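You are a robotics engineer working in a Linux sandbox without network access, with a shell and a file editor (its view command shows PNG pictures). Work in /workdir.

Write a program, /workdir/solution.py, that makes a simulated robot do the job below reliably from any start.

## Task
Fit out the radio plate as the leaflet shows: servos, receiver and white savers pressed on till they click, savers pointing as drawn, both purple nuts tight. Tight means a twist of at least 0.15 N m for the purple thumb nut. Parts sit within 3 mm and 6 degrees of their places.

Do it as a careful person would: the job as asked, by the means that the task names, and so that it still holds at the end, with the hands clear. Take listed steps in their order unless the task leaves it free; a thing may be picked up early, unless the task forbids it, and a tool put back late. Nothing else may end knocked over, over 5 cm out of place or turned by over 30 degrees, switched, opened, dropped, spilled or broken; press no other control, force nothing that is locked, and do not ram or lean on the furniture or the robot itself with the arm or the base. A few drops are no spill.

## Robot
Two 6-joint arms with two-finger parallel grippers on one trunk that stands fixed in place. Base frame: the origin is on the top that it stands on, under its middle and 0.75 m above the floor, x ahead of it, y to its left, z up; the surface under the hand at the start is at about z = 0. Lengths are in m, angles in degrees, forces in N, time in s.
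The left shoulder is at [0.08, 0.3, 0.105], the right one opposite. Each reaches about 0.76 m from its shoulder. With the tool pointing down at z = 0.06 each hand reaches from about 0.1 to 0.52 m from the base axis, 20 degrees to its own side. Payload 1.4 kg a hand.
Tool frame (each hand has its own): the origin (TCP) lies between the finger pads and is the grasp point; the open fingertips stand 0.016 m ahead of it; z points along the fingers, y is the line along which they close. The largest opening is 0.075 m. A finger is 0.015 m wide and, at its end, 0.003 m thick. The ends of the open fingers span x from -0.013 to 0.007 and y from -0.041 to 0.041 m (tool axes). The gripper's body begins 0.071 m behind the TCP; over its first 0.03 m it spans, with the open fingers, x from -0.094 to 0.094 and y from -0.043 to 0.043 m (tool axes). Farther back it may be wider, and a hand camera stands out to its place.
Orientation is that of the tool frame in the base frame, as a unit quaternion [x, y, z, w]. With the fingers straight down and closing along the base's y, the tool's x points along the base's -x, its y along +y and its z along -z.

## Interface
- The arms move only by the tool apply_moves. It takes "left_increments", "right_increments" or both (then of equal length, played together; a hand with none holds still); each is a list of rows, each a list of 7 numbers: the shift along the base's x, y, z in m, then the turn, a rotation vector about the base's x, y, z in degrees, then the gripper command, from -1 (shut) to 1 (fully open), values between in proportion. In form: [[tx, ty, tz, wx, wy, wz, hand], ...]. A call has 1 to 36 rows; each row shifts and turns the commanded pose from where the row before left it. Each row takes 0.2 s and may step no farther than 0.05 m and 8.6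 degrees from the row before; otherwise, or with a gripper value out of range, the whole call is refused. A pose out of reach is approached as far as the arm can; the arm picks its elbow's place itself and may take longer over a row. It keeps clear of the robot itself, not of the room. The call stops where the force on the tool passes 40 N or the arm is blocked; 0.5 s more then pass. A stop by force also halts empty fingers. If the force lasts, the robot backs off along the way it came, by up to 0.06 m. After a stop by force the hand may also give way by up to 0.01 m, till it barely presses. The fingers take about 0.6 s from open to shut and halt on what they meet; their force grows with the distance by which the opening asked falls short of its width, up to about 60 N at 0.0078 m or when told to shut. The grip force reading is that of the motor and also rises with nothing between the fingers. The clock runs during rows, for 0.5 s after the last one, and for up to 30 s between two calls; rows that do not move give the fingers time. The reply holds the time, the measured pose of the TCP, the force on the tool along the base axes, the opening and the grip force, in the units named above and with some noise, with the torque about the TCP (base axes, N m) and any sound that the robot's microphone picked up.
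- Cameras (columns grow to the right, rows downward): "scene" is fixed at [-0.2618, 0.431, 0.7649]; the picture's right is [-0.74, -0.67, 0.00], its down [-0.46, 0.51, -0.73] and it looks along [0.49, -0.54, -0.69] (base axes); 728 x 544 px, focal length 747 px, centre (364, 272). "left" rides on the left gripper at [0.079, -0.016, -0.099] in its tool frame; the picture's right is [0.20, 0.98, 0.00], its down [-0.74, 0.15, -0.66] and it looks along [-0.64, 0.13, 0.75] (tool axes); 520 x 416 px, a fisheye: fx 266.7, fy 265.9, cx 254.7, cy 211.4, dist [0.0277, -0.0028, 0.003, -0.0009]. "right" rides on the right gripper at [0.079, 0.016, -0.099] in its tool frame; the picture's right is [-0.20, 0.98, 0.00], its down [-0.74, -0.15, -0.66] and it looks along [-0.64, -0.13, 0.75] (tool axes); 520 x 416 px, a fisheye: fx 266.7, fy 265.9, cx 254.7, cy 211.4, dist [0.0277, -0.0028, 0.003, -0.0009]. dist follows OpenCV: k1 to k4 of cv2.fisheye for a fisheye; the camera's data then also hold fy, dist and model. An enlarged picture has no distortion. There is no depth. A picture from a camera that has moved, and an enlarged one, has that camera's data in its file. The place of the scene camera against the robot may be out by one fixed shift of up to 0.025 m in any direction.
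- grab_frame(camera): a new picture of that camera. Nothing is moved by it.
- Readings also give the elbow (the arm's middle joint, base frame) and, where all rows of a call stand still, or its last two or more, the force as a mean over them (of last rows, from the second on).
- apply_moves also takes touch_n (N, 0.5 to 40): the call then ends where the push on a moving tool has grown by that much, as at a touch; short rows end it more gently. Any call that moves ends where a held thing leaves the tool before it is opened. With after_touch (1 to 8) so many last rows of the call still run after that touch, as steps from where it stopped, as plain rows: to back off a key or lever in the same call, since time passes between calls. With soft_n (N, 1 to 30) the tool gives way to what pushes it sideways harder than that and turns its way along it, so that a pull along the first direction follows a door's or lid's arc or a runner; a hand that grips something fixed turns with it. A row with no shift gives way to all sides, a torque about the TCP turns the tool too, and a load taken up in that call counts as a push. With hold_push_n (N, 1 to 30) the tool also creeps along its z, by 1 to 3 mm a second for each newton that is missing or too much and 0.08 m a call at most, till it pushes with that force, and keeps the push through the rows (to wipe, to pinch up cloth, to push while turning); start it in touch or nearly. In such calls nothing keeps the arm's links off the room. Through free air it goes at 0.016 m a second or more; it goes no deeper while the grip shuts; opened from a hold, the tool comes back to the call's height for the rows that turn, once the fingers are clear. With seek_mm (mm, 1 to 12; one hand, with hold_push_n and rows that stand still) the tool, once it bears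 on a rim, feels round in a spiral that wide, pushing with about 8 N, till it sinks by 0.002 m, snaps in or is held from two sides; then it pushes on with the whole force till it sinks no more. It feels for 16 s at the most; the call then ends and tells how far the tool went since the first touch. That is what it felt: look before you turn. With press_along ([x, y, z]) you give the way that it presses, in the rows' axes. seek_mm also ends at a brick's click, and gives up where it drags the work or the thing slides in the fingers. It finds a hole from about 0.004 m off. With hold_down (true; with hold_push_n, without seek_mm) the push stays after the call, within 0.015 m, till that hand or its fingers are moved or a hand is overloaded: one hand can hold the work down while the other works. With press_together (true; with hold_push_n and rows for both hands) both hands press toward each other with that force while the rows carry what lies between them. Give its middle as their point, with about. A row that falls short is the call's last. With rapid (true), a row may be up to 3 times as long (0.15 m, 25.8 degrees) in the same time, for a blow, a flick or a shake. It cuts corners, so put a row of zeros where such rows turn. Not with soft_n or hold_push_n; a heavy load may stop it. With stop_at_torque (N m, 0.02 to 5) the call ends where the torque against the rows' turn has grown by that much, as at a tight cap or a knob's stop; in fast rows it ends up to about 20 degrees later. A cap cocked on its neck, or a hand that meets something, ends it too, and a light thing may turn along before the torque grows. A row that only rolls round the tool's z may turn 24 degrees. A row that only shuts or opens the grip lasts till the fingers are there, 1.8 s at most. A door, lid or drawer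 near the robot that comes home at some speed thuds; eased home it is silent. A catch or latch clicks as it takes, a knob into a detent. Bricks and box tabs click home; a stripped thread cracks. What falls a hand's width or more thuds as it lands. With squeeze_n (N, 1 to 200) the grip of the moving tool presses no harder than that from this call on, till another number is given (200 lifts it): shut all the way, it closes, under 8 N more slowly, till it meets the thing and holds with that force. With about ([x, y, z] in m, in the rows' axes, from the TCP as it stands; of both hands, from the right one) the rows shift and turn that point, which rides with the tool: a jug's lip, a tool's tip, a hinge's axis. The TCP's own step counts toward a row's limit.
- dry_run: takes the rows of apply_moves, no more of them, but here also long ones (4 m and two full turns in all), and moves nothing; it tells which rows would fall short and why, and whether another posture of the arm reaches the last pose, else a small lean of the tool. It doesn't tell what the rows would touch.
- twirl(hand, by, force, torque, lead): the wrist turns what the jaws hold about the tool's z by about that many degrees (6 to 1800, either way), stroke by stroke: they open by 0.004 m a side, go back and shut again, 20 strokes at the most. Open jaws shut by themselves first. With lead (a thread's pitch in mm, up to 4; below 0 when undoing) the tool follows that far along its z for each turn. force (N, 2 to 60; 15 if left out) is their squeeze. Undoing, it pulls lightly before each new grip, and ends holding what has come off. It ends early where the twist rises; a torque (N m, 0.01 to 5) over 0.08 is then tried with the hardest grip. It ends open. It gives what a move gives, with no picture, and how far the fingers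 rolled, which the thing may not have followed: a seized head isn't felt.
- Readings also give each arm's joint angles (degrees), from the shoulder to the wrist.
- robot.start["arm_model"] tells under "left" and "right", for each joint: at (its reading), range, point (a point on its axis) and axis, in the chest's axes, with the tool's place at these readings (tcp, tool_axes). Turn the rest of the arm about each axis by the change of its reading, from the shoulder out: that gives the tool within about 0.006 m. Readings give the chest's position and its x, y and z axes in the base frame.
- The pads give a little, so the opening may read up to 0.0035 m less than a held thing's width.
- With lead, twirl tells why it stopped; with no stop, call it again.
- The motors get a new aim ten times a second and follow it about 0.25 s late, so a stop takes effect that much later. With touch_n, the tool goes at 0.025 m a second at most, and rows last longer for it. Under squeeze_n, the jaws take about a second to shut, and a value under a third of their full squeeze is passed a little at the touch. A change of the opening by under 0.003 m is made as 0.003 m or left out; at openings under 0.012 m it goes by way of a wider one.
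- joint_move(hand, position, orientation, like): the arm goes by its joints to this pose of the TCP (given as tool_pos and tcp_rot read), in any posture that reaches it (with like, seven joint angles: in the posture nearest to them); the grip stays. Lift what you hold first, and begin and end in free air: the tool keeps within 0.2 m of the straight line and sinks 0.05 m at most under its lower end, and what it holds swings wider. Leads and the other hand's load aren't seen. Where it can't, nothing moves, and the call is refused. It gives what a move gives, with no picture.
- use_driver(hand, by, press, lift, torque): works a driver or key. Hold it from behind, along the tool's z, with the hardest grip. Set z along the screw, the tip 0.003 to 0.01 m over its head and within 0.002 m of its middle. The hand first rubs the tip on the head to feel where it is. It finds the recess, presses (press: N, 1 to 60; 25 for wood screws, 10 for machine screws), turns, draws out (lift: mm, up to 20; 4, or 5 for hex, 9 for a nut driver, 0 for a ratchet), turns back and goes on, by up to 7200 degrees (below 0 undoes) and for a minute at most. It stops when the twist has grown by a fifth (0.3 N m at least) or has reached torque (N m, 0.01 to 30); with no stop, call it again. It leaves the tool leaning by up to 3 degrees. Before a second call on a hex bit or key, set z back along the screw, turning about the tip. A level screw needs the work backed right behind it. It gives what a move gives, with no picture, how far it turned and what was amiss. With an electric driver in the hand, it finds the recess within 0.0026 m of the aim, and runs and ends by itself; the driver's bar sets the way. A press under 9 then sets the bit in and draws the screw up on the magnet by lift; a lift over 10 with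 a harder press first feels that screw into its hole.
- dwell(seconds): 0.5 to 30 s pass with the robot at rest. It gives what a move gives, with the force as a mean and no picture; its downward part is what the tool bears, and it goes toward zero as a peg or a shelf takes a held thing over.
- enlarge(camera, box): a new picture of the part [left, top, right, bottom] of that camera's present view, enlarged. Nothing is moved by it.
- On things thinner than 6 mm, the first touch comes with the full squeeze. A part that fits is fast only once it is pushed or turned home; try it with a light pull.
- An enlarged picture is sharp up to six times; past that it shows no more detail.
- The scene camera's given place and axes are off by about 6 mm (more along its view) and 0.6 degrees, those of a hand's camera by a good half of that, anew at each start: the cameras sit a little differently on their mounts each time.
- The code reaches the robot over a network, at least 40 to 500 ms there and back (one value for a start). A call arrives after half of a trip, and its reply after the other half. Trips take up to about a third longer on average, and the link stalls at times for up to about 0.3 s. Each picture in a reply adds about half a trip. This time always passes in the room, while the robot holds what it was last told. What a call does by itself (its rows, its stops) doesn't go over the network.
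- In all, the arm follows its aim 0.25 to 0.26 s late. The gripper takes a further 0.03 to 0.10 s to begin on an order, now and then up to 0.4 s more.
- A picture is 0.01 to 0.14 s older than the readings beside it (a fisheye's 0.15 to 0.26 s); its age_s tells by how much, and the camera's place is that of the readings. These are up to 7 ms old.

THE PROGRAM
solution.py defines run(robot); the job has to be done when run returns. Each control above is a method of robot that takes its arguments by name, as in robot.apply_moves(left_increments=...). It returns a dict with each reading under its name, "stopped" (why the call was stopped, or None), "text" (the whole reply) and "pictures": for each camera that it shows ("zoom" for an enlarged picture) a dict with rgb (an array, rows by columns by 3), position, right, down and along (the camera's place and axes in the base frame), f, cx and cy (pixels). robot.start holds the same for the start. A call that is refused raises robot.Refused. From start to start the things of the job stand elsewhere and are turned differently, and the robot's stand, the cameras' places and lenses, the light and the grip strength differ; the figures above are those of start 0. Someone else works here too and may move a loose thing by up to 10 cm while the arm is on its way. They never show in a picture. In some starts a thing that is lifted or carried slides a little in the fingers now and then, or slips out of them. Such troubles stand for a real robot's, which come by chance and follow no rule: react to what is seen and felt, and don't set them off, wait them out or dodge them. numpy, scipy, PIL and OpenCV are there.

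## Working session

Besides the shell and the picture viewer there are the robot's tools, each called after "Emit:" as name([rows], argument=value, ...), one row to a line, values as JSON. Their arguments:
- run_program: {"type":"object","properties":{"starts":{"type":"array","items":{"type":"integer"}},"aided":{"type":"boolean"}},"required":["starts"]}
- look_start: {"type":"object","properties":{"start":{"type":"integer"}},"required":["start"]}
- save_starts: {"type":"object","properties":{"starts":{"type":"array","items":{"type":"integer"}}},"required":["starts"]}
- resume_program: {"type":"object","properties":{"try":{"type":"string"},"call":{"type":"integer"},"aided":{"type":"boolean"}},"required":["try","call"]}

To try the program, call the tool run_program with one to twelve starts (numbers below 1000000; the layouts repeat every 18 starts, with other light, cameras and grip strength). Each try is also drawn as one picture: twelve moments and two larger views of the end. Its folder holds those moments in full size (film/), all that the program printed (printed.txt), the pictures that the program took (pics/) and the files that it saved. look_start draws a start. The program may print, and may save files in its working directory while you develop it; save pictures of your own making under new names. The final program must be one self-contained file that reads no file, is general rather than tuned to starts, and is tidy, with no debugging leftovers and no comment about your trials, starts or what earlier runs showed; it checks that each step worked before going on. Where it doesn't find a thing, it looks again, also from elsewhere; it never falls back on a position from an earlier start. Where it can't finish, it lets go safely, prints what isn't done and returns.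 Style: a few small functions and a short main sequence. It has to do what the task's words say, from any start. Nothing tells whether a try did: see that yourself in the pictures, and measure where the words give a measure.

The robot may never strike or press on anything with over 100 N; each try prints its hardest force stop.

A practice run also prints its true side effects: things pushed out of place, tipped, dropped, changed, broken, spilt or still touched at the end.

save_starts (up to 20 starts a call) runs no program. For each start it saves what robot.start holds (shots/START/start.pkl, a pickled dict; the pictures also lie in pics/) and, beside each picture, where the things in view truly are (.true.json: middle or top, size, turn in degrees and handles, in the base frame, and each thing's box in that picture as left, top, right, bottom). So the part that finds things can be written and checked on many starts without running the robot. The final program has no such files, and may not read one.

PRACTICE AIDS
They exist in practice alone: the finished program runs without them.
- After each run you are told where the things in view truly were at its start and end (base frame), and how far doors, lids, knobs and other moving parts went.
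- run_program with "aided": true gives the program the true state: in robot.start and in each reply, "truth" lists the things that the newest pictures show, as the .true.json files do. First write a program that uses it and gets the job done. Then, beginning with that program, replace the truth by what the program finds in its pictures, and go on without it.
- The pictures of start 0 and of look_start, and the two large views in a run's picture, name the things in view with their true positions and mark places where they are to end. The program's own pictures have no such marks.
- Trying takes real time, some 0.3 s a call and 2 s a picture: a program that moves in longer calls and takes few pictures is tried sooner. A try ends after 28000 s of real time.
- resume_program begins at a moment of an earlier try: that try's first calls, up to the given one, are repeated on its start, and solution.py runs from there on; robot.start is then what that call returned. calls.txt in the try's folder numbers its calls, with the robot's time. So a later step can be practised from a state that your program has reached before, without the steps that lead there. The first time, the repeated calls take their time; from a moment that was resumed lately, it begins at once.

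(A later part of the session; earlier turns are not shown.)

```bash
cd /workdir; cat src/c_vision.py src/d_arm.py
```

```text
# ---------------------------------------------------------------- matching models to pictures

def given_pose(picture):
    u, _, v = np.linalg.svd(np.c_[picture["right"], picture["down"], picture["along"]])
    return pose(picture["position"], u @ v)


class View:
    """A picture with its lens and the camera's pose."""

    def __init__(self, picture, camera_pose):
        self.rgb, self.pose = picture["rgb"], camera_pose
        self.focal = np.array([picture["f"], picture.get("fy", picture["f"])])
        self.centre = np.array([picture["cx"], picture["cy"]])
        self.size = np.array(self.rgb.shape[1::-1])
        self.fisheye = np.r_[picture["dist"][::-1], 1] if picture.get("model") == "fisheye" else None
        self.edge_maps = {}

    @cached_property
    def tones(self):
        """Lightness, redness and blueness."""
        root = np.sqrt(cv2.GaussianBlur(self.rgb.astype(np.float32), (0, 0), 0.9) + 6)
        red, green, blue, light = *root.transpose(2, 0, 1), root.mean(2)
        return np.dstack([light, 18 * (red - green) / light, 18 * (blue - (red + green) / 2) / light])

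    @cached_property
    def colour(self):
        """Hue and strength of colour as a complex number, made up for what bright light washes out."""
        return (self.tones[..., 1] + 1j * self.tones[..., 2]) / (16.4 - self.tones[..., 0].clip(8)) ** 0.42

    @property
    def eye(self):
        return self.pose[:3, 3]

    def pixels(self, points):
        local = (np.asarray(points) - self.eye) @ self.pose[:3, :3]
        if self.fisheye is None:
            return local[..., :2] / np.maximum(local[..., 2:], 1e-6) * self.focal + self.centre
        angle = np.arctan2(norm(local[..., :2]), local[..., 2])[..., None]
        return unit(local[..., :2]) * angle * np.polyval(self.fisheye, angle ** 2) * self.focal + self.centre

    def ray(self, pixel):
        off = (np.asarray(pixel) - self.centre) / self.focal
        if self.fisheye is None:
            return self.pose[:3, :3] @ unit(np.r_[off, 1])
        angle = norm(off)
        for _ in range(5):
            angle = norm(off) / np.polyval(self.fisheye, angle ** 2)
        return self.pose[:3, :3] @ np.r_[unit(off) * np.sin(angle), np.cos(angle)]

    def on_level(self, pixel, z):
        ray = self.ray(pixel)
        return self.eye + ray / max(ray[2] / (z - self.eye[2]), 0.1)

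    def inside(self, pixels):
        return np.all((pixels > 3) & (pixels < self.size - 4), axis=-1)

    def overlooks(self, points):
        """Whether these points on the table are seen steeply enough."""
        return norm((points - self.eye)[..., :2]) < 2 * self.eye[2]

    def sample(self, image, points, outside):
        """The image's values where these points show."""
        pixels = self.pixels(points)
        column, row = np.moveaxis(pixels.round().clip(0, self.size - 1).astype(int), -1, 0)
        return np.where(self.inside(pixels), image[row, column], outside)

    def edge_map(self, scale):
        """For twelve directions, how clearly an edge runs across each, at a coarser scale."""
        if scale not in self.edge_maps:
            small = cv2.resize(cv2.GaussianBlur(self.tones, (0, 0), 0.5 * scale), None, fx=1 / scale, fy=1 / scale,
                               interpolation=cv2.INTER_AREA)
            gx, gy = cv2.Sobel(small, -1, 1, 0) / 8, cv2.Sobel(small, -1, 0, 1) / 8
            maps = np.array([norm(gx * np.cos(a) + gy * np.sin(a)) for a in np.arange(12) * np.pi / 12], np.float32)
            maps = np.maximum(maps - 0.7 * np.roll(maps, 6, 0), 0)
            self.edge_maps[scale] = maps / (maps + 0.6)
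        return self.edge_maps[scale]


def hidden(points, eye, shape):
    """Which points the shape's solids hide from the eye, all in the shape's frame."""
    result = np.zeros(len(points), bool)
    for planes in shape.planes:
        rate = (eye - points) @ planes[:, :3].T + 1e-12
        crossing = -(points @ planes[:, :3].T + planes[:, 3]) / rate
        result |= np.where(rate < 0, crossing, 0).max(1).clip(0) < np.where(rate > 0, crossing, 1).min(1).clip(None, 1)
    return result


def visible_edges(shape, T, view, screens=()):
    """Points on the edges that show: their places, pixels, directions in the picture, and weights."""
    eye, edges = put(inv(T), view.eye), shape.edges
    facing = [((eye - edges[:, :3]) * edges[:, k:k + 3]).sum(1) > 0 for k in (6, 9)]
    outline = facing[0] != facing[1]
    weights = edges[:, 13] * np.where(outline, 1, 0.5 * (facing[0] & facing[1]) * edges[:, 12])
    edges, outline, weights = edges[weights > 0], outline[weights > 0, None], weights[weights > 0]
    outward = (edges[:, 6:9] + edges[:, 9:12]) / (1 + (edges[:, 6:9] * edges[:, 9:12]).sum(1))[:, None]
    grazing = np.cross(edges[:, 3:6], eye - edges[:, :3])
    bulge = unit(np.where(outline, grazing * np.sign((grazing * outward).sum(1))[:, None], outward))
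    points = put(T, edges[:, :3] + edges[:, 14:] * (bulge - outward))
    pixels = view.pixels(points)
    keep = view.inside(pixels) & ~hidden(edges[:, :3] + outward * 0.25 * MM, eye, shape)
    for screen, screen_pose in screens:
        keep &= ~hidden(put(inv(screen_pose), points), put(inv(screen_pose), view.eye), screen)
    along = unit(view.pixels(points + 1e-4 * edges[:, 3:6] @ T[:3, :3].T) - pixels)
    return points[keep], pixels[keep], along[keep], weights[keep]


def nearest_edges(view, pixels, along, spread):
    """How far across each expected edge the picture's edge lies, and how clear that is."""
    reach = int(2.5 * spread) + 3
    steps = np.arange(-reach, reach + 1.0)
    line = pixels[:, None] + steps[:, None] * (along[:, None, ::-1] * [-1, 1])
    profile = sum(cv2.remap(view.tones, (line + k * along[:, None]).astype(np.float32), None, cv2.INTER_LINEAR,
                            borderMode=cv2.BORDER_REPLICATE) for k in (-1.5, 0, 1.5)) / 3
    slope = norm(profile[:, 2:] - profile[:, :-2]) / 2
    before, here, after = slope[:, :-2], slope[:, 1:-1], slope[:, 2:]
    clear = np.where((here >= before) & (here > after), here ** 2 / (here ** 2 + 0.13), 0)
    offsets = steps[2:-2] + np.clip(0.5 * (before - after) / np.minimum(before - 2 * here + after, -1e-6), -0.5, 0.5)
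    best = np.arange(len(pixels)), (clear * np.exp(-0.5 * (steps[2:-2] / spread) ** 2)).argmax(1)
    return offsets[best], clear[best]


class Match:
    """A model's pose, drawn to the edges of pictures from `start`; `prior` tells how well `expected` is known."""

    def __init__(self, sightings, start, prior, expected=None, screens=(), spreads=(7, 4.5, 3, 2, 1.4, 1.2, 1.2)):
        self.pose, self.score, self.support, self.info = start, 0.0, 0.0, prior
        for spread in spreads:
            rows = [self.compare(shape, view, screens, spread) for shape, view in sightings]
            slopes, offsets, clear, weights = (np.concatenate(column) for column in zip(*rows))
            if weights.sum() < 8:
                self.score = 0.0
                return
            pull, step = prior @ gap(self.pose, start if expected is None else expected), np.zeros(6)
            for _ in range(5):
                w = weights * clear / (1 + ((offsets - slopes @ step) / (0.6 * spread)) ** 2) ** 2 / (1.5 * spread) ** 2
                self.info = slopes.T @ (slopes * w[:, None]) + prior
                step = np.linalg.solve(self.info, slopes.T @ (w * offsets) + pull)
            self.pose, self.support = nudge(self.pose, step), weights.sum()
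            self.score = (weights * clear * np.exp(-0.5 * (offsets - slopes @ step) ** 2)).sum() / self.support

    def compare(self, shape, view, screens, spread):
        points, pixels, along, weights = visible_edges(shape, self.pose, view, screens)
        if not len(points):
            return np.zeros((0, 6)), weights, weights, weights
        across = along[:, ::-1] * [-1, 1]
        slopes = np.stack([((view.pixels(points + 1e-5 * axis) - pixels) * across).sum(1) / 1e-5 for axis in (X, Y, Z)], 1)
        offsets, clear = nearest_edges(view, pixels, along, spread)
        return np.c_[slopes, np.cross(points - self.pose[:3, 3], slopes)], offsets, clear, weights


def best_of(matches):
    return max(matches, key=lambda match: match.score)


def slide(shape, T, view, reach, scale, screens=()):
    """Slides the model's edges over the picture: the best overlap, and the pixel where its middle then lies."""
    _, pixels, along, weights = visible_edges(shape, T, view, screens)
    middle, maps, r = view.pixels(put(T, shape.middle)), view.edge_map(scale), int(reach / scale) + 1
    if weights.sum() < 8:
        return 0.0, middle
    directions = np.round(np.arctan2(along[:, 0], -along[:, 1]) / np.pi * 12).astype(int) % 12
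    cells, index = np.unique(np.c_[directions, ((pixels + 0.5) / scale).astype(int)], axis=0, return_inverse=True)
    total = np.zeros((2 * r + 1, 2 * r + 1), np.float32)
    for (direction, x, y), weight in zip(cells, np.bincount(index.ravel(), weights)):
        window = maps[direction, max(0, y - r):y + r + 1, max(0, x - r):x + r + 1]
        total[max(0, r - y):, max(0, r - x):][:window.shape[0], :window.shape[1]] += weight * window
    y, x = np.unravel_index(total.argmax(), total.shape)
    return total[y, x] / (weights.sum() + 10), middle + (np.array([x, y]) - r) * scale


def recognise(shape, guesses, view, reach, prior, screens=(), expected=None, finalists=4):
    """The best match among guessed poses, each of which may be off sideways by `reach` metres."""
    pixels_per_metre = view.focal[0] / norm(put(guesses[0], shape.middle) - view.eye)
    scale = int(np.clip(pixels_per_metre * np.ptp(shape.hull, axis=0).max() / 45, 1, 6))
    ranked = []
    for T in guesses:
        overlap, pixel = slide(shape, T, view, reach * pixels_per_metre, scale, screens)
        middle = put(T, shape.middle)
        ranked.append((overlap, pose(view.on_level(pixel, middle[2]) - middle) @ T))
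    ranked.sort(key=lambda entry: -entry[0])
    return best_of(Match([(shape, view)], T, prior, expected, screens) for _, T in ranked[:finalists])


# ---------------------------------------------------------------- telling things by their colour

HUES = {"wood": (-62, 20, 0), "blue": (119, 25, 0.6), "purple": (35, 30, 0.9), "red": (-31, 10, 2.2),
        "orange": (-55, 11, 3.7), "yellow": (-82, 13, 3.3), "green": (-150, 35, 0.5)}  # hue, leeway, least strength


def coloured(view, name):
    if name == "white":
        small = cv2.resize(view.tones, None, fx=0.25, fy=0.25, interpolation=cv2.INTER_AREA)
        around = cv2.resize(median_filter(small, (13, 13, 1)), tuple(view.size))
        return (view.tones[..., 2] > 0.55 * around[..., 2]) & (view.tones[..., 0] > around[..., 0])
    hue, leeway, least = HUES[name]
    return (np.abs(np.angle(view.colour * np.exp(-1j * hue * DEG))) < leeway * DEG) & (np.abs(view.colour) > least)


def wood_in(view, table_points):
    """The pixels that are coloured as the table is at these points."""
    light, colour = view.tones[..., 0], view.colour
    samples = view.sample(colour, table_points, 0)[view.sample(coloured(view, "wood"), table_points, False)]
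    if len(samples) < 500:
        return np.zeros(light.shape, bool)
    ratio = colour / np.percentile(np.abs(samples), 60) / np.exp(1j * np.median(np.angle(samples)))
    return (np.abs(np.angle(ratio)) < 14 * DEG) & (np.abs(ratio) > 0.7) & (np.abs(ratio) < 1.45 + (light - 13.5).clip(0) / 2)


def patches(view, wood, colour, shape):
    """Places on the table where a patch of the colour and about the shape's size lies amid wood, the likeliest first."""
    mask = cv2.morphologyEx(coloured(view, colour).astype(np.uint8), cv2.MORPH_CLOSE, np.ones((3, 3)))
    count, labels, stats, middles = cv2.connectedComponentsWithStats(mask)
    area, found = ConvexHull(shape.hull).area / 4, []
    for k in np.flatnonzero(stats[1:, 4] > 12) + 1:
        place = view.on_level(middles[k], 0.01)
        pixels_per_metre = view.focal[0] / norm(place - view.eye)
        size = stats[k, 4] / pixels_per_metre ** 2 / area
        if 0.15 < size < 2 and -0.05 < place[0] < 0.7 and abs(place[1]) < 0.8 and view.overlooks(place):
            distance = cv2.distanceTransform((labels != k).astype(np.uint8), cv2.DIST_L2, 3) / pixels_per_metre
            amid_wood = wood[(distance > 6 * MM) & (distance < 14 * MM)].mean()
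            found += [(amid_wood * min(size, 1 / size), place)] * int(amid_wood > (0.55 if colour == "white" else 0.3))
    return [place for _, place in sorted(found, key=lambda entry: -entry[0])]


# ---------------------------------------------------------------- cameras and arms

FULL_OPENING = 0.075
JOINT_PLAY = np.radians([[-0.42, -1.4, -1.25, -0.6, -0.65, -0.58], [0.42, 0.95, 0.55, 0.95, 0.75, 0.6]])
GIVE = np.array([2.5, 8, 6, 4, 4, 4])
STIFFNESS = np.array([80, 80, 80, 18, 15, 10])  # N m for each radian


def between(a, b):
    """Evenly spaced joint angles from a (left out) to b."""
    return list(np.linspace(a, b, int(np.abs((b - a) / np.radians([4, 4, 4, 5, 5, 7])).max()) + 2)[1:])


class Camera:
    """Its place is `mount` from where it is carried; `screens` are things that hide some of its view."""
    tool, screens = np.eye(4), []

    def __init__(self, robot, name):
        self.robot, self.name, self.lens = robot, name, robot.start["pictures"][name]
        self.mount = given_pose(self.lens)

    def picture(self):
        return View(self.robot.grab_frame(camera=self.name)["pictures"][self.name], self.tool @ self.mount)

    def zoom(self, points, margin):
        """An enlarged picture of these points and `margin` metres around them."""
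        whole = View(self.lens, self.tool @ self.mount)
        pixels = whole.pixels(points).clip(0, whole.size - 1)
        half = np.ptp(pixels, axis=0).max() / 2 + margin * whole.focal[0] / norm(np.mean(points, axis=0) - whole.eye)
        half = np.clip(half, 42, whole.size[1] / 2 - 1)
        middle = ((pixels.min(0) + pixels.max(0)) / 2).clip(half, whole.size - 1 - half)
        reply = self.robot.enlarge(camera=self.name, box=[int(v) for v in (*middle - half, *middle + half)])
        return View(reply["pictures"]["zoom"], whole.pose)


class Arm(Camera):
    """Works in true poses: the offsets of its foot and joints are allowed for, and so is their friction."""

    def __init__(self, robot, side):
        super().__init__(robot, side)
        self.reply, self.outward = robot.start, 1 if side == "left" else -1
        self.foot = self.given_foot = FOOT * [1, self.outward, 1]
        self.offsets, self.joint_play, self.opening, self.clicks = np.zeros(6), JOINT_PLAY.copy(), FULL_OPENING, 0
        self.aim = self.read_pose = self.pose_in(robot.start)
        self.mount = inv(self.read_pose) @ self.mount
        self.parked, self.calibrated, self.carry = True, False, None

    def pose_in(self, reply):
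        return pose(reply[self.name + "_tool_pos"], Rotation.from_quat(reply[self.name + "_tcp_rot"]).as_matrix())

    def call(self, control, **arguments):
        self.reply = getattr(self.robot, control)(**arguments)
        heard = " ".join(line for line in self.reply["text"].splitlines() if line.startswith("heard"))
        self.clicks += heard.count("snap") - heard.count("pop")
        self.read_pose = self.pose_in(self.reply)
        return self.reply

    @property
    def joints(self):
        return joints_for(self.given_foot, self.read_pose) + self.offsets

    @property
    def command(self):
        return joints_for(self.given_foot, self.aim) + self.offsets

    @property
    def tool(self):
        return tool_at(self.foot, self.joints)

    @property
    def width(self):
        return self.reply[self.name + "_width"]

    @property
    def screens(self):
        return [(fingers_shape(self.width), self.tool)]

    def first_doubt(self):
        """Covariance of the joints' and the foot's offsets: at the start the tool is about where it is read."""
        causes = np.block([[3 * DEG * np.eye(6), np.zeros((6, 3))],
                           [-3 * DEG * jacobian(self.foot, self.joints)[:3], 5 * MM * np.eye(3)]])
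        return causes @ causes.T

    def reaches(self, T, margin=4 * DEG):
        """Joint angles for a tool pose, or None."""
        q = joints_for(self.foot, T)
        read = q - self.offsets
        return q if np.all((read > JOINT_RANGE[:, 0] + margin) & (read < JOINT_RANGE[:, 1] - margin)) else None

    def play(self, rows, **options):
        """Plays rows of steps; tells whether all of them ran."""
        grip = 2 * self.opening / FULL_OPENING - 1
        reply = self.call("apply_moves", **{self.name + "_increments": [[*row, grip] for row in rows]}, **options)
        complete = not reply["stopped"] and "out of reach" not in reply["text"]
        if not complete:
            self.relax()
        return complete

    def relax(self):
        """Makes the pose that the arm is in its command, after the robot has changed that by itself."""
        self.aim = self.read_pose
        with suppress(self.robot.Refused):
            self.call("joint_move", hand=self.name, position=list(self.aim[:3, 3]),
                      orientation=list(Rotation.from_matrix(self.aim[:3, :3]).as_quat()),
                      like=list(self.reply[self.name + "_joint angles"]))

    def send(self, commands, **options):
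        """Plays joint commands; tells whether all of them ran."""
        rows = []
        for q in commands:
            step = gap(self.aim, tool_at(self.given_foot, np.clip(q - self.offsets, *(JOINT_RANGE + [DEG, -DEG]).T)))
            count = int(max(norm(step[:3]) / 0.045, norm(step[3:]) / (8 * DEG))) + 1
            rows += [np.r_[step[:3], step[3:] / DEG] / count] * count
            self.aim = nudge(self.aim, step)
        return all(self.play(rows[first:first + 36], **options) for first in range(0, len(rows), 36))

    def follow(self, path, **options):
        """Moves through true joint angles. A joint first gives a little, then slips, so its command leads it."""
        q = self.joints
        lead = self.command - q
        low, high = np.minimum(self.joint_play[0], lead), np.maximum(self.joint_play[1], lead)
        commands = []
        for step in np.diff([q, *path], axis=0):
            if np.abs(step).max() > DEG:
                low, high = self.joint_play
            q, lead = q + step, np.clip(lead + GIVE * step, low, high)
            commands.append(q + lead)
        return self.send(commands + commands[-1:] * 3, **options)

    def glide(self, T, pace=6 * MM, **options):
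        """Moves the tool in a straight line."""
        start = self.tool
        step = gap(start, T)
        count = int(max(norm(step[:3]) / pace, norm(step[3:]) / (3 * DEG))) + 1
        return self.follow([joints_for(self.foot, nudge(start, step * (k + 1) / count)) for k in range(count)], **options)

    def land(self, T, tolerance, tries=6):
        """Comes down on T with a short run-up of every joint, learning their play, till it is near enough sideways."""
        q = joints_for(self.foot, T)
        run_up = np.linalg.solve(jacobian(self.foot, q), [0, 0, -10 * MM, 0, 0, 0])
        run_up[[0, 1, 4, 5]] = np.maximum(run_up[[0, 1, 4, 5]], 0) + DEG
        way = (run_up > 0).astype(int), np.arange(6)
        for attempt in range(tries):
            back = run_up + np.sign(run_up) * np.ptp(JOINT_PLAY, axis=0)
            if not self.send([q + self.joint_play[way] - back * k for k in (1, 1, 0.8, 0.6, 0.4, 0.3, 0.2, 0.1, 0.05, 0, 0)]):
                raise Setback("a move was cut short")
            if norm(gap(self.tool, T)[:3]) > 0.02:
                break
            self.joint_play[way] += 0.6 * np.clip(q - self.joints, -0.6 * DEG, 0.6 * DEG)
            self.joint_play = self.joint_play.clip(JOINT_PLAY - 0.8 * DEG, JOINT_PLAY + 0.8 * DEG)
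            if norm(gap(self.tool, T)[:3] * [1, 1, 0.35]) < tolerance * (1 + 0.12 * attempt):
                return
        if norm(gap(self.tool, T)[:3] * [1, 1, 0.5]) > 5 * MM:
            raise Setback("something is in the way")

    def press(self, force):
        """Pushes straight down for a moment: each joint is led by as much as its share of the force bends it."""
        rest, lead = self.command, -jacobian(self.foot, self.joints)[2] * force / STIFFNESS
        self.send([rest + lead * share for share in (0.25, 0.5, 0.75, 1, 1, 1, 1, 1, 0.6, 0.3, 0, 0)])

    def grip(self, opening, **options):
        self.opening = min(opening, FULL_OPENING)
        self.play(np.zeros((3, 6)), **options)


    def find_mount(self):
        """Finds how the camera sits on the hand from the outline of the fingers."""
        sightings = []
        for opening in (0.015, 0.042, FULL_OPENING):
            self.grip(opening)
            shape = fingers_shape(self.width)
            view = self.zoom(put(self.tool, shape.hull[shape.hull[:, 2] > -0.02]), 8 * MM)
            view.pose = self.mount
            sightings.append((shape, view))
        shape, view = sightings[0]
        guesses = [pose(self.mount[:3, 2] * depth * MM) for depth in (-10, -5, 0, 5, 10)]
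        starts = [recognise(shape, [T], view, 10 * MM, trust(4, 0.3)).pose for T in guesses]
        self.mount = inv(best_of(Match(sightings, T, trust(4, 0.3), np.eye(4)) for T in starts).pose) @ self.mount
```

```bash
cd /workdir; cat src/e_room.py src/f_parts.py
```

```text
# ---------------------------------------------------------------- keeping clear of things

CELL, GRID_START, GRID_SIZE = 2 * MM, np.array([-0.3, -0.9]), np.array([560, 850])
GRID = np.dstack([*np.meshgrid(*(GRID_START[k] + CELL * np.arange(GRID_SIZE[k]) for k in (0, 1)), indexing="ij"),
                  np.zeros(GRID_SIZE)])
TRUNK = Shape(1e3).prism(circle(0, 0, 50, 16), 0, 110).prism(circle(0, 0, 32, 16), 0, 800)
PEDESTAL = Shape(1e3).prism(circle(0, 0, 40, 16), -105, 45)
HAND_BODY = MM * np.array([*product(np.linspace(-94, 6, 6), np.linspace(-45, 45, 5), [-71]),
                           *product((78, 100), (-30, 0, 30), (-94, -120)),
                           *((x, y, z) for x, y in circle(-44, 0, 40, 8) for z in (-120, -190))])

HOUSING = np.c_[circle(0, 0, 0.045, 8), np.full(8, -0.025)]
PARKED = np.radians([0, -12, 95, 75, 90, 0])


def cells(points):
    return tuple(((points[:, :2] - GRID_START) / CELL).round().astype(int).clip(0, GRID_SIZE - 1).T)


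def disc(radius):
    return cv2.getStructuringElement(cv2.MORPH_ELLIPSE, (2 * round(radius / CELL) + 1,) * 2)


def height_map(things):
    heights = np.zeros(GRID_SIZE, np.float32)
    for top, corners in sorted(((put(T, c)[:, 2].max(), put(T, c)) for shape, T in things for c in shape.corners),
                               key=lambda entry: entry[0]):
        cv2.fillConvexPoly(heights, cv2.convexHull(np.int32(cells(corners)[::-1]).T.copy()), float(top))
    return heights


@lru_cache
def hand_points(opening):
    points = [HAND_BODY]
    for sections in (finger_sections(opening, sign) for sign in (1, -1)):
        points += [np.linspace(a, b, 6).reshape(-1, 3) * MM for a, b in zip(sections, sections[1:])]
    return np.vstack(points)


SHELL = np.vstack([hand_points(FULL_OPENING)[len(HAND_BODY):],
                   MM * np.array([*product((-83, -44, -5), (-62, 0, 62), [-71])])])


def spheres_round(q):
    """Spheres that hold the left arm in a posture."""
    T, joints, _ = linkage(FOOT, q)
    stops = np.c_[[*joints[1:5], put(T, [0, 0, -0.1]), put(T, [-0.01, 0, -0.02])], [0.045, 0.05, 0.06, 0.06, 0.11, 0.06]]
    return np.vstack([np.linspace(a, b, 6) for a, b in zip(stops, stops[1:])])


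PARKED_ARM = spheres_round(PARKED)


def room_from_itself(arm, q):
    """How far the hand is from the arm's foot and upper arm by the readings; near zero the robot holds it back."""
    T, joints, _ = linkage(arm.given_foot, q - arm.offsets)
    core = put(inv(T), [joints[0] - 0.06 * Z, *np.linspace(joints[1], joints[2], 9)])
    to_camera = norm(core - [0.084, -0.024 * arm.outward, -0.109]) - 0.016
    return (np.minimum(cdist(SHELL, core).min(0), to_camera) - [0.047, 0.049, *[0.04] * 8]).min()


class Obstacles:
    """Known things as a height map. What is not seen to be bare table counts as a heap that may be there."""

    def __init__(self, things, bare):
        self.known = height_map(things)
        self.solid = np.where(self.known > 0, self.known, -0.008)
        self.near = cv2.dilate(self.known, disc(12 * MM)) + 12 * MM
        depth = distance_transform_edt(~bare, sampling=(0.3 * CELL, CELL))
        self.unseen = np.where(depth > 0, 0.03 + depth + depth ** 2 / 0.01, 0)
        self.room = distance_transform_edt(bare & (self.known == 0), sampling=CELL)

    def risk(self, arm, q, points):
        """How deep the arm, with these points in the tool's frame, is in known things, and how risky it stands."""
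        T, joints, axes = linkage(arm.foot, q)
        points = put(T, points)
        room = cdist(points, np.linspace(joints[1], joints[2], 14)).min() - 0.031
        if room < 0.09:
            room = min(room, room_from_itself(arm, q))
        points = np.vstack([points, *(HOUSING + at for at in (joints[2], joints[3], joints[4] - 0.07 * axes[4]))])
        room = min(room, (cdist(points * [1, -arm.outward, 1], PARKED_ARM[:, :3]) - PARKED_ARM[:, 3]).min())
        at, height = cells(points), points[:, 2]
        unseen = self.unseen[cells(np.maximum(points, [0.14, -9, -9]))]
        return (max((self.solid[at] - height).max(), 0.005 - room),
                (self.near[at] - height).clip(0).sum() / 0.2 + (unseen - height).clip(0, 0.15).sum() / 0.025
                + max(0, 0.025 - room) / 0.005)


def lifted(arm, q, height):
    """Joint angles that bring the tool up to a height, leaning it outward as far as that takes."""
    T = tool_at(arm.foot, q)
    T = raised(T, max(0, height - T[2, 3]))
    for lean, pull in product(range(0, 50, 5), (0, 0.02, 0.05)):
        swing = turn(q[0] * Z)
        higher = arm.reaches(pose(T[:3, 3] - pull * swing[:, 0], turn(-lean * DEG * swing[:, 1]) @ T[:3, :3]))
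        if higher is not None:
            return higher
    return q


def route(arm, goal, obstacles, points):
    """The least risky of a few ways to the goal: direct, lifted, and by way of a posture over the work."""
    start, ways = arm.joints, []
    for height in (0, 0.09, 0.13, 0.17, 0.22):
        first, last = lifted(arm, start, height), lifted(arm, goal, height)
        ways.append([first, last])
        for swing in ((first[0] + last[0]) / 2, -0.5 * arm.outward):
            hub = np.r_[swing, 0, 85 * DEG, 70 * DEG, 90 * DEG]
            ways.append([first, np.r_[hub, first[5]], np.r_[hub, last[5]], last])
            ways.append([first, np.r_[hub, (first[5] + last[5]) / 2], last])

    def path(way):
        stops = [start, *way, goal]
        return [q for a, b in zip(stops, stops[1:]) if np.abs(a - b).max() > 0.1 * DEG for q in [*between(a, b), b]]

    def cost(steps):
        depth, risk = np.array([obstacles.risk(arm, q, points) for q in steps]).T
        return (depth.clip(0) / MM).sum() + risk.sum() + 0.02 * len(steps)

    return min((path(way) or [goal] for way in ways), key=cost)


# ---------------------------------------------------------------- the parts and how they can be held

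UPRIGHT = np.eye(4)
ON_ITS_SIDE = [pose((-way * 19 * MM, 0, 10 * MM), turn(way * np.pi / 2 * Y)) for way in (1, -1)]


class Grasp:
    """A pose of the tool in a part's frame. The fingertips straddle `point` and stay `floor` above the table."""

    def __init__(self, rest, point, heading, tilt, width, floor):
        axes = turn(heading * DEG * Z) @ turn(tilt * DEG * Y) @ DOWN
        tip = np.r_[put(rest, np.array(point) * MM)[:2], (floor + 6 * abs(np.sin(tilt * DEG))) * MM]
        self.pose = inv(rest) @ pose(tip - axes @ [-MM, 0, FINGERTIP], axes)
        self.rest, self.tilt, self.width, self.drawback = rest, tilt, width * MM, 0.0
        self.opening = min(self.width + 16 * MM, FULL_OPENING)


def grasps(rest, point, headings, width, floor, tilts=(0, -12, 12, -24, 24)):
    return [Grasp(rest, point, heading, tilt, width, floor) for heading in headings for tilt in tilts]


class Part:
    """It is fitted with one of `holds`; `spares` only serve to move it about on the table.

    `symmetry` counts the turns at which it looks the same; `entry` is how far it goes down into its place."""

    def __init__(self, name, shape, holds, spares, symmetry, entry, rests=(), clicks=False):
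        self.name, self.shape, self.symmetry = name, shape, symmetry
        self.grasps, self.fitting_grasps = holds + spares, [grasp for grasp in holds if abs(grasp.tilt) <= 12]
        self.entry, self.rests, self.clicks = entry * MM, [UPRIGHT, *rests], clicks
        self.colour, self.radius = name.split()[0], norm(shape.hull - shape.middle).max()
        self.pose = self.place = None

    def discourage(self, grasp, amount):
        """Adds to the drawback of a grasp and of those like it."""
        for other in self.grasps:
            other.drawback += amount * max(0, 1 - norm(gap(grasp.pose, other.pose) / np.repeat([0.04, 50 * DEG], 3)))

    def twins(self, T):
        return [T @ flat(0, 0, 2 * np.pi * k / self.symmetry) for k in range(self.symmetry)]

    def lyings(self, spot):
        """The ways in which it may lie with its middle over a spot on the table."""
        return [flat(*spot[:2], yaw * DEG) @ pose(-put(rest, self.shape.middle) * [1, 1, 0]) @ rest
                for rest in self.rests for yaw in range(0, 360 // self.symmetry, 12)]

    @property
    def middle(self):
        return put(self.pose, self.shape.middle)

    def rest_of(self, T):
        return max(self.rests, key=lambda rest: rest[2, :3] @ T[2, :3])

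    def levelled(self, T):
        """The nearest pose in which the part lies level."""
        M = T[:3, :3] @ self.rest_of(T)[:3, :3].T
        axes = turn(np.arctan2(M[1, 0] - M[0, 1], M[0, 0] + M[1, 1]) * Z) @ self.rest_of(T)[:3, :3]
        return pose(put(T, self.shape.middle) - axes @ self.shape.middle, axes)


def servo(colour):
    holds, spares = grasps(UPRIGHT, (0, 2, 0), (90, 270), 20, 28.5), []
    for rest in ON_ITS_SIDE:
        spares += grasps(rest, (0, 0, 27.1), (0, 180), 54, 2.5, (0, -15, 15, -30, 30, -40, 40, -45, 45))
        spares += grasps(rest, (0, 12, 19), (90, 270), 38, 4)
        spares += grasps(rest, (0, 0, 12), [180 * (rest[0, 2] > 0)], 40, 4, (0, -12, 12))
    return Part(colour + " servo", servo_shape(), holds, spares, 1, 25.5, ON_ITS_SIDE, clicks=True)


def receiver():
    holds = grasps(UPRIGHT, (0, 0, 0), (90, 270), 26, 9.5) + grasps(UPRIGHT, (0, 0, 0), (0, 180), 36, 9.5)
    return Part("green receiver", receiver_shape(), holds, [], 1, 6, clicks=True)


def battery():
    holds, spares = grasps(UPRIGHT, (0, 0, 0), (90, 270), 29, 12), grasps(UPRIGHT, (0, 0, 0), (0, 180), 52, 10)
    return Part("orange battery", battery_shape(), holds, spares, 2, 9)


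def bar():
    holds = grasps(UPRIGHT, (0, 0, 0), (90, 270), 18, 1.5)
    spares = [grasp for y in (-33, -18, 18, 33) for grasp in grasps(UPRIGHT, (0, y, 0), (90, 270), 18, 2)]
    return Part("yellow bar", bar_shape(), holds, spares, 2, 17.5)


def nut():
    return Part("purple nut", nut_shape(), grasps(UPRIGHT, (0, 0, 0), range(0, 360, 30), 24, 5), [], 12, 9.5)


def saver():
    """With its arm pointing at the camera, it is hard to tell how far away it is."""
    holds = grasps(UPRIGHT, (0, 0, 0), range(0, 360, 30), 15, 4.5)
    part = Part("white saver", saver_shape(), holds, [], 1, 5.5, clicks=True)
    for heading, amount in ((90, 8), (270, 3)):
        part.discourage(Grasp(UPRIGHT, (0, 0, 0), heading, 0, 15, 4.5), amount)
    return part


def in_plate(x, y, z):
    return pose(np.array([x, y, z]) * MM)


# ---------------------------------------------------------------- choosing grasps

REGRASP_COST = 10.0
SLANTS = ((0, 0, 0), (10, 5, 0), (10, 0, -10), (10, 0, 10), (20, 10, 0), (22, 0, -20), (22, 0, 20))  # cost, lean, twist


def stance_cost(arm, T, grasp, obstacles, lift):
    """What speaks against holding the tool at T and `lift` above it; infinite if that cannot be done."""
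    low = arm.reaches(T) if T[2, 2] < -0.6 else None
    high = None if low is None else arm.reaches(raised(T, lift))
    if high is None:
        return np.inf
    depth, risk = obstacles.risk(arm, low, hand_points(grasp.opening))
    depth = max(depth, 0.005 - room_from_itself(arm, high))
    slack = np.minimum([low, high] - JOINT_RANGE[:, 0], JOINT_RANGE[:, 1] - [low, high]).min(0)
    strain = (1 - slack / np.radians([15, 15, 25, 15, 15, 15])).clip(0).sum()
    cost = risk + 3 * strain + 5 * (1 + T[2, 2]) + 2 * (not arm.calibrated)
    return cost if depth <= 0 else cost + 40 + 5 * depth / MM if depth < 0.01 else np.inf


def askew(arm, T, lean, twist):
    """The tool pose leaned about the fingertips, so that the arm need not stretch as far, and twisted about them."""
    tip = put(T, FINGERTIP * Z)
    return turned(turned(T, twist * DEG * Z, tip), lean * DEG * unit(np.cross(tip - arm.foot, Z)), tip)


def best_pick(arm, part, grasp, obstacles):
    """Cost, lean and twist of a pick; where the hand has no room to stand square, the fingers square the part up."""
    best = np.inf, 0, 0
    for extra, lean, twist in SLANTS if grasp.rest is part.rest_of(part.pose) else ():
        if extra < best[0] and (grasp.width < 0.03 or not twist):
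            T = askew(arm, part.pose @ grasp.pose, lean, twist)
            best = min(best, (extra + stance_cost(arm, T, grasp, obstacles, 0.03), lean, twist))
    return best


def free_spots(obstacles, part, count=8):
    """Places on the table with room for a part, some way apart."""
    spots = np.array(list(product(np.arange(0.16, 0.42, 0.02), np.arange(-0.5, 0.2, 0.02), [0])))
    room, chosen = obstacles.room[cells(spots)], []
    for spot in spots[np.argsort(-room)][np.sort(-room) < -part.radius - 0.006]:
        if all(norm(spot - other) > 0.07 for other in chosen):
            chosen.append(spot)
    return chosen[:count]


def plan(arms, part, goal, obstacles):
    """The first move of the best way to the goal, with stops on the table to turn the part or change hands.

    Gives the arm, the grasp, its lean and twist, and where to take the part (None for the goal)."""
    holds = list(product(arms, part.grasps))
    drawbacks = np.array([grasp.drawback for _, grasp in holds])
    picks = np.array([best_pick(arm, part, grasp, obstacles) for arm, grasp in holds])
    endings = np.full(len(holds), np.inf)
    for k, (arm, grasp) in enumerate(holds):
        for T in part.twins(goal) if grasp in part.fitting_grasps else ():
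            cost = stance_cost(arm, T @ grasp.pose, grasp, obstacles, part.entry + 0.015) + abs(grasp.tilt) / 4
            endings[k] = min(endings[k], cost)
    onward, stops = endings, [None] * len(holds)
    if (picks[:, 0] + drawbacks + endings).min() > REGRASP_COST:
        rests = [UPRIGHT] + [rest for rest in part.rests[1:] if rest is part.rest_of(part.pose)]
        places = [flat(*spot[:2], yaw * DEG) @ rest for spot in free_spots(obstacles, part) for rest in rests
                  for yaw in range(0, 360 // part.symmetry, 15)]
        there = np.array([[stance_cost(arm, T @ grasp.pose, grasp, obstacles, 0.03) for arm, grasp in holds]
                          for T in places])
        made_for = np.array([[grasp.rest is part.rest_of(T) for _, grasp in holds] for T in places])
        for _ in range(3 if places else 0):
            by_stop = there + np.where(made_for, there + drawbacks + onward, np.inf).min(1)[:, None] + REGRASP_COST
            onward = np.minimum(endings, by_stop.min(0))
            stops = [None if end <= cost else places[k] for end, cost, k in zip(endings, by_stop.min(0), by_stop.argmin(0))]
    totals = picks[:, 0] + drawbacks + onward
    if not np.isfinite(totals.min()):
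        raise Setback("no way to take it to its place")
    return *holds[totals.argmin()], picks[totals.argmin(), 1:], stops[totals.argmin()]
```

```bash
cd /workdir; cat src/g_bench.py
```

```text
# ---------------------------------------------------------------- the bench: what is known, and how to look

FROM_AFAR, ON_TABLE = trust((6, 6, 0.5), (0.8, 0.8, 8)), trust((6, 6, 3), (0.8, 0.8, 8))
IN_HAND = trust((4, 0.5, 4), (1.5, 6, 1.5))
IN_FRONT = (np.abs(GRID[..., 0] - 0.25) < 0.17) & (np.abs(GRID[..., 1]) < 0.35)
VIEWING_RANGE = np.radians([[-95, -35, 55, 0, 0, -10], [40, 35, 135, 0, 0, 10]])
LOOKOUTS = ((0.38, 0.08), (0.38, 0.3), (0.14, 0.1), (0.3, -0.04), (0.25, 0.45))  # ahead, and out to the arm's side


class Bench:
    """The arms, the plate and the parts. The joints' offsets and the plate's pose are estimated together."""

    def __init__(self, robot, parts):
        self.parts, self.scene, self.arms = parts, Camera(robot, "scene"), [Arm(robot, "right"), Arm(robot, "left")]
        self.state, self.doubt = np.zeros(21), block_diag(*(arm.first_doubt() for arm in self.arms), np.eye(3))
        self.bare, self.plate_in_doubt = np.zeros(GRID_SIZE, bool), False
        self.random = np.random.default_rng(0)

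    @property
    def plate(self):
        return flat(*self.state[18:])

    def things(self, without=None):
        return [(PLATE, self.plate)] + [(part.shape, part.pose if part.place is None else self.plate @ part.place)
                                        for part in self.parts if part is not without and part.pose is not None]

    def obstacles(self, without=None):
        """The arms keep to the strip of table that they and the parts stand on."""
        sideways = [arm.foot[1] + 0.03 * arm.outward for arm in self.arms]
        sideways += [part.middle[1] for part in self.parts if part.pose is not None]
        strip = (GRID[..., 1] > min(sideways) - 0.04) & (GRID[..., 1] < max(sideways) + 0.04)
        robot = [(TRUNK, np.eye(4)), *((PEDESTAL, pose(arm.foot)) for arm in self.arms)]
        return Obstacles(robot + self.things(without), self.bare & strip)

    @property
    def fitted_plate(self):
        """The plate's model, with the edges hidden that the parts on it hide."""
        shape = copy(PLATE)
        shape.planes = PLATE.planes + [planes @ inv(part.place) for part in self.parts if part.place is not None
                                       for planes in part.shape.planes]
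        return shape

    def move(self, arm, goal):
        """Takes the arm to these joint angles through free air."""
        points, part = hand_points(arm.opening), None
        if arm.carry:
            part = arm.carry.part
            points = np.vstack([hand_points(round(arm.width, 3)), put(arm.carry.held, part.shape.hull)])
        if not arm.follow(route(arm, goal, self.obstacles(part), points)) or np.abs(arm.joints - goal).max() > 3 * DEG:
            raise Setback("a move was cut short")

    def park(self, arm):
        if not arm.parked:
            self.move(arm, PARKED)
            arm.parked = True

    def travel(self, arm, T, height=0.0):
        """Takes the tool to a pose, or to a height above it, after the other arm has made way."""
        self.park(self.arms[1 - self.arms.index(arm)])
        goal = arm.reaches(T, margin=DEG)
        if goal is None:
            raise Setback("out of reach")
        arm.parked = False
        self.move(arm, lifted(arm, goal, height))

    def face(self, arm, target, distance, roll=None):
        """Takes the arm to a safe posture in which the hand points at a target from about this far."""
        obstacles, choices = self.obstacles(), []
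        for q in self.random.uniform(*VIEWING_RANGE, (600, 6)):
            q[0], q[5] = q[0] * arm.outward, q[5] + (arm.joints[5] if roll is None else roll)
            ahead, aside, up = (target - linkage(arm.foot, q)[1][3]) @ turn(q[0] * Z)
            q[3] = np.arctan2(-ahead, -up) + np.pi - q[1] - q[2]
            q[4] = np.pi / 2 - np.arctan2(aside, np.hypot(ahead, up) - WRIST)
            q = np.clip(q - arm.offsets, *(JOINT_RANGE + [7 * DEG, -7 * DEG]).T) + arm.offsets
            T = tool_at(arm.foot, q)
            seen_at = put(inv(T), target) - [-0.03, 0, distance]
            if T[2, 3] > 0.15 and norm(seen_at) < 0.3:
                depth, risk = obstacles.risk(arm, q, hand_points(FULL_OPENING))
                wish = norm(seen_at / [0.02, 0.02, 0.04]) + np.arccos(-T[2, 2]) / (20 * DEG)
                choices.append((wish + 5 * risk + 1e3 * (depth > -0.03), q))
        if not choices:
            raise Setback("no place to look from")
        self.travel(arm, tool_at(arm.foot, min(choices, key=lambda choice: choice[0])[1]))

    def find_plate(self):
        """Finds the plate with the scene camera; gives its pose as that camera has it."""
        view, shape, prior = self.scene.picture(), self.fitted_plate, trust(15, (1, 1, 8))
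        match = max((recognise(shape, [flat(x, y, yaw * DEG) for yaw in range(0, 360, 10)], view, 0.085, prior, finalists=3)
                     for x, y in product((0.12, 0.27, 0.42), np.arange(-0.4, 0.4, 0.15))),
                    key=lambda match: match.score * min(match.support, 250))
        guesses = [match.pose @ flat(x * MM, 0, yaw) for x in (0, -22, 22, -44, 44) for yaw in (0, np.pi)]
        match = recognise(shape, guesses, self.scene.zoom(put(match.pose, PLATE.hull), 0.05), 0.012, prior, finalists=6)
        view = self.scene.zoom(put(match.pose, PLATE.hull), 0.015)
        match = recognise(shape, [match.pose], view, 0.005, prior)
        if match.score < 0.45:
            raise Setback("the plate is not to be seen")
        self.state[18:] = *match.pose[:2, 3], np.arctan2(*match.pose[1::-1, 0])
        self.doubt[18:], self.doubt[:, 18:] = 0, 0
        self.doubt[18:, 18:] = np.diag([0.015, 0.015, 0.7 * DEG]) ** 2
        return match.pose

    def learn(self, arm, plate_seen):
        """Kalman update from the plate as the arm has just seen it."""
        joints, foot = np.split(9 * self.arms.index(arm) + np.arange(9), [6])
        reading, tool_on_plate = arm.joints - arm.offsets, inv(plate_seen) @ arm.tool

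        def error(x):
            return gap(tool_at(arm.given_foot + x[foot], reading + x[joints]), flat(*x[18:]) @ tool_on_plate)

        x, noise = self.state, np.linalg.inv(trust(0.7, 0.25))
        for k in range(4):
            J = np.array([(error(x + 1e-6 * e) - error(x)) / 1e-6 for e in np.eye(21)]).T
            if k == 0 and arm.calibrated:
                shifted = error(x) @ np.linalg.solve(J @ self.doubt @ J.T + noise, error(x)) > 60
                self.doubt[18:, 18:] += np.diag([1, 1, 10]) ** 2 * (0.02 if shifted else 0.0003) ** 2
            gain = self.doubt @ J.T @ np.linalg.inv(J @ self.doubt @ J.T + noise)
            x = self.state - gain @ (error(x) + J @ (self.state - x))
        self.state, self.doubt = x, self.doubt - gain @ J @ self.doubt
        arm.offsets, arm.foot = x[joints], arm.given_foot + x[foot]
        return arm.tool @ inv(tool_on_plate)

    def see_plate(self, arm, reach=0.008, screens=(), near=None):
        """The plate's pose as this arm's camera has it; `near` is the place on it that matters."""
        deck = np.c_[rectangle(0, 0, 96, 44), np.full(4, DECK)] * MM
        if near is not None:
            deck[:, 0] = deck[:, 0].clip(*np.clip(near[0, 3], -0.04, 0.04) + [-0.056, 0.056])
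        view = arm.zoom(put(self.plate, deck), reach)
        guesses, prior = [self.plate], trust(4, 1)
        if reach > 0.015:
            shifts = product(*[(0, -0.5 * reach, 0.5 * reach)[:3 if reach > 0.03 else 1]] * 2, (0, -0.012, 0.012))
            guesses = [pose(shift) @ self.plate @ flat(0, 0, yaw * DEG) for shift in shifts for yaw in (0, -4, 4, -8, 8)]
            reach, prior = max(0.5 * reach, 0.02), trust(15, 4)
        shape, screens = self.fitted_plate, [*arm.screens, *screens]
        match = recognise(shape, guesses, view, reach, prior, screens, finalists=8)
        if match.score < 0.64:
            starts = [pose(3 * MM * way) @ self.plate for way in (0 * X, X, -X, Y, -Y, -Z)]
            match = best_of([match, *(Match([(shape, view)], T, prior, None, screens) for T in starts)])
        self.plate_in_doubt = match.score < 0.55 or match.support < 60
        if match.score < (0.5 if len(guesses) > 1 else 0.45) or match.support < 60:
            raise Setback("the plate is not where it was")
        return self.learn(arm, match.pose)

    def calibrate(self, arm):
        """Looks at the plate from several sides to learn the arm's offsets; those that would shift the map are then fixed."""
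        if arm.calibrated:
            return
        arm.find_mount()
        reaches = [0.08, 0.04, 0.02, 0.02, 0.02, 0.02]
        for roll, distance in [(0, 0.2), (-45, 0.16), (-90, 0.12), (10, 0.12), (50, 0.2), (90, 0.12)] * 2:
            with suppress(Setback):
                if reaches:
                    self.face(arm, put(self.plate, DECK * MM * Z), distance, roll * DEG)
                    self.see_plate(arm, reaches[0])
                    reaches.pop(0)
        if reaches:
            raise Setback("the plate is not to be seen")
        for k in 9 * self.arms.index(arm) + np.array([0, 6, 7]):
            self.doubt = self.doubt - np.outer(self.doubt[k], self.doubt[k]) / self.doubt[k, k]
        arm.calibrated = True

    def map_table(self, view):
        """Adds the table that shows in a picture to the map of what is bare; gives its pixels."""
        known = self.bare if self.bare.any() else IN_FRONT
        wood = wood_in(view, GRID[known])
        seen = view.sample(wood, GRID, False) & view.overlooks(GRID)
        seen = cv2.morphologyEx(seen.astype(np.uint8), cv2.MORPH_OPEN, disc(6 * MM))
        labels = cv2.connectedComponents(seen)[1]
        self.bare |= np.isin(labels, labels[known & (seen > 0)])
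        self.bare |= cv2.dilate(height_map(self.things()), disc(8 * MM)) > 0
        return wood

    def survey(self, camera):
        """Forgets parts whose places show empty, and looks for those that are missing."""
        view = camera.picture()
        wood = self.map_table(view)
        for part in self.parts:
            if part.place is None and not any(arm.carry and arm.carry.part is part for arm in self.arms):
                spots = patches(view, wood, part.colour, part.shape)
                if part.pose is not None and view.sample(wood, part.middle, False):
                    if all(norm(spot - part.middle) > 0.025 for spot in spots):
                        part.pose = None
                if part.pose is None:
                    self.identify(camera, part, spots)

    def identify(self, camera, part, spots):
        """Takes a closer look at the spots where nothing is known to be, for the one that has the part's shape."""
        taken, best = height_map(self.things()) > 0, 0.56
        known = [other.middle for other in self.parts if other.pose is not None and other.place is None]
        for spot in [spot for spot in spots if not taken[cells(spot[None])]][:4]:
            view = camera.zoom([spot], part.radius + 0.016)
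            match = recognise(part.shape, part.lyings(spot), view, 0.012, FROM_AFAR, camera.screens, finalists=8)
            say('identify', part.name, spot / MM, '%.2f/%d' % (match.score, match.support))
            middle = put(match.pose, part.shape.middle)
            if match.score > best and all(norm(middle - other) > 0.018 for other in known):
                part.pose, best = part.levelled(match.pose), match.score
            if best > 0.65:
                return

    def search(self, parts):
        """Looks about, with one camera after the other, till these parts are found."""
        self.survey(self.scene)
        for arm, lookout in product(self.arms, LOOKOUTS):
            if all(part.pose is not None for part in parts):
                return
            self.look_out(arm, *lookout)
            self.survey(self.scene)

    def look_out(self, arm, ahead, out):
        self.calibrate(arm)
        self.face(arm, np.array([ahead, out * arm.outward, 0]), 0.22)
        self.survey(arm)

    def look_about(self, arm):
        for lookout in LOOKOUTS[:3]:
            self.look_out(arm, *lookout)

    def get_ready(self):
        """Finds the plate, ties the right arm and the scene camera to it, and finds the parts."""
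        arm, scene_on_plate = self.arms[0], inv(self.find_plate()) @ self.scene.mount
        self.scene.mount = self.plate @ scene_on_plate
        self.map_table(self.scene.picture())
        self.calibrate(arm)
        self.park(arm)
        self.scene.mount = self.plate @ scene_on_plate
        self.bare[:] = False
        self.survey(self.scene)
        self.look_about(arm)
        self.search(self.parts)

    def take_stock(self):
        """Gets the arms out of the way and looks where things are now."""
        for arm in self.arms:
            self.park(arm)
        for afresh in (False, True):
            if self.plate_in_doubt and self.arms[0].calibrated:
                with suppress(Setback):
                    if afresh:
                        self.park(self.arms[0])
                        self.find_plate()
                    self.face(self.arms[0], put(self.plate, DECK * MM * Z), 0.16)
                    self.see_plate(self.arms[0], 0.025)

    def see_loose(self, arm, part, reach=0.02):
        """Measures a part on the table from close by."""
        view, before = arm.zoom(put(part.pose, part.shape.hull), reach), part.pose
        guesses = [turned(before, yaw * DEG * Z, part.middle) for yaw in (0, -8, 8)]
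        match = recognise(part.shape, guesses, view, reach, ON_TABLE, arm.screens)
        other = recognise(part.shape, part.lyings(part.middle), view, reach, ON_TABLE, arm.screens, finalists=8)
        say('loose', part.name, '%.2f %.2f' % (match.score, other.score), gap(match.pose, other.pose) / U)
        match = other if other.score > match.score + 0.03 else match
        part.pose = part.levelled(match.pose) if match.score > 0.45 else None
        if part.pose is None or norm(gap(before, part.pose)[3:]) > 20 * DEG:
            raise Setback("it does not lie as it did")

    def see_held(self, arm, part, held):
        """The part's pose in the tool's frame."""
        view = arm.zoom(put(arm.tool @ held, part.shape.hull), 6 * MM)
        view.pose = arm.mount
        screens = [(fingers_shape(arm.width), np.eye(4)), (PLATE, inv(arm.tool) @ self.plate)]
        match = recognise(part.shape, [held], view, 3 * MM, IN_HAND, screens, held)
        if match.score < 0.6:
            guesses = [turned(raised(held, z * MM), pitch * DEG * Y, 10 * MM * Z) for z in (-5, 0, 5) for pitch in range(-30, 31, 6)]
            match = best_of([match, recognise(part.shape, guesses, view, 8 * MM, IN_HAND, screens, held)])
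        if match.score < 0.4:
            raise Setback("it is not in the fingers as it should be")
        return match.pose

    def see_placed(self, arm, part, place):
        """The pose of a part that has been let go at its place on the plate, against that place."""
        plate = self.see_plate(arm, screens=[(part.shape, self.plate @ place)], near=place)
        view = arm.zoom(put(plate @ place, part.shape.hull), 8 * MM)
        guesses = [raised(plate @ place, z * MM) for z in (0, 5, 10)]
        match = recognise(part.shape, guesses, view, 4 * MM, trust(4, 4), [*arm.screens, (PLATE, plate)])
        return inv(plate @ place) @ match.pose
```

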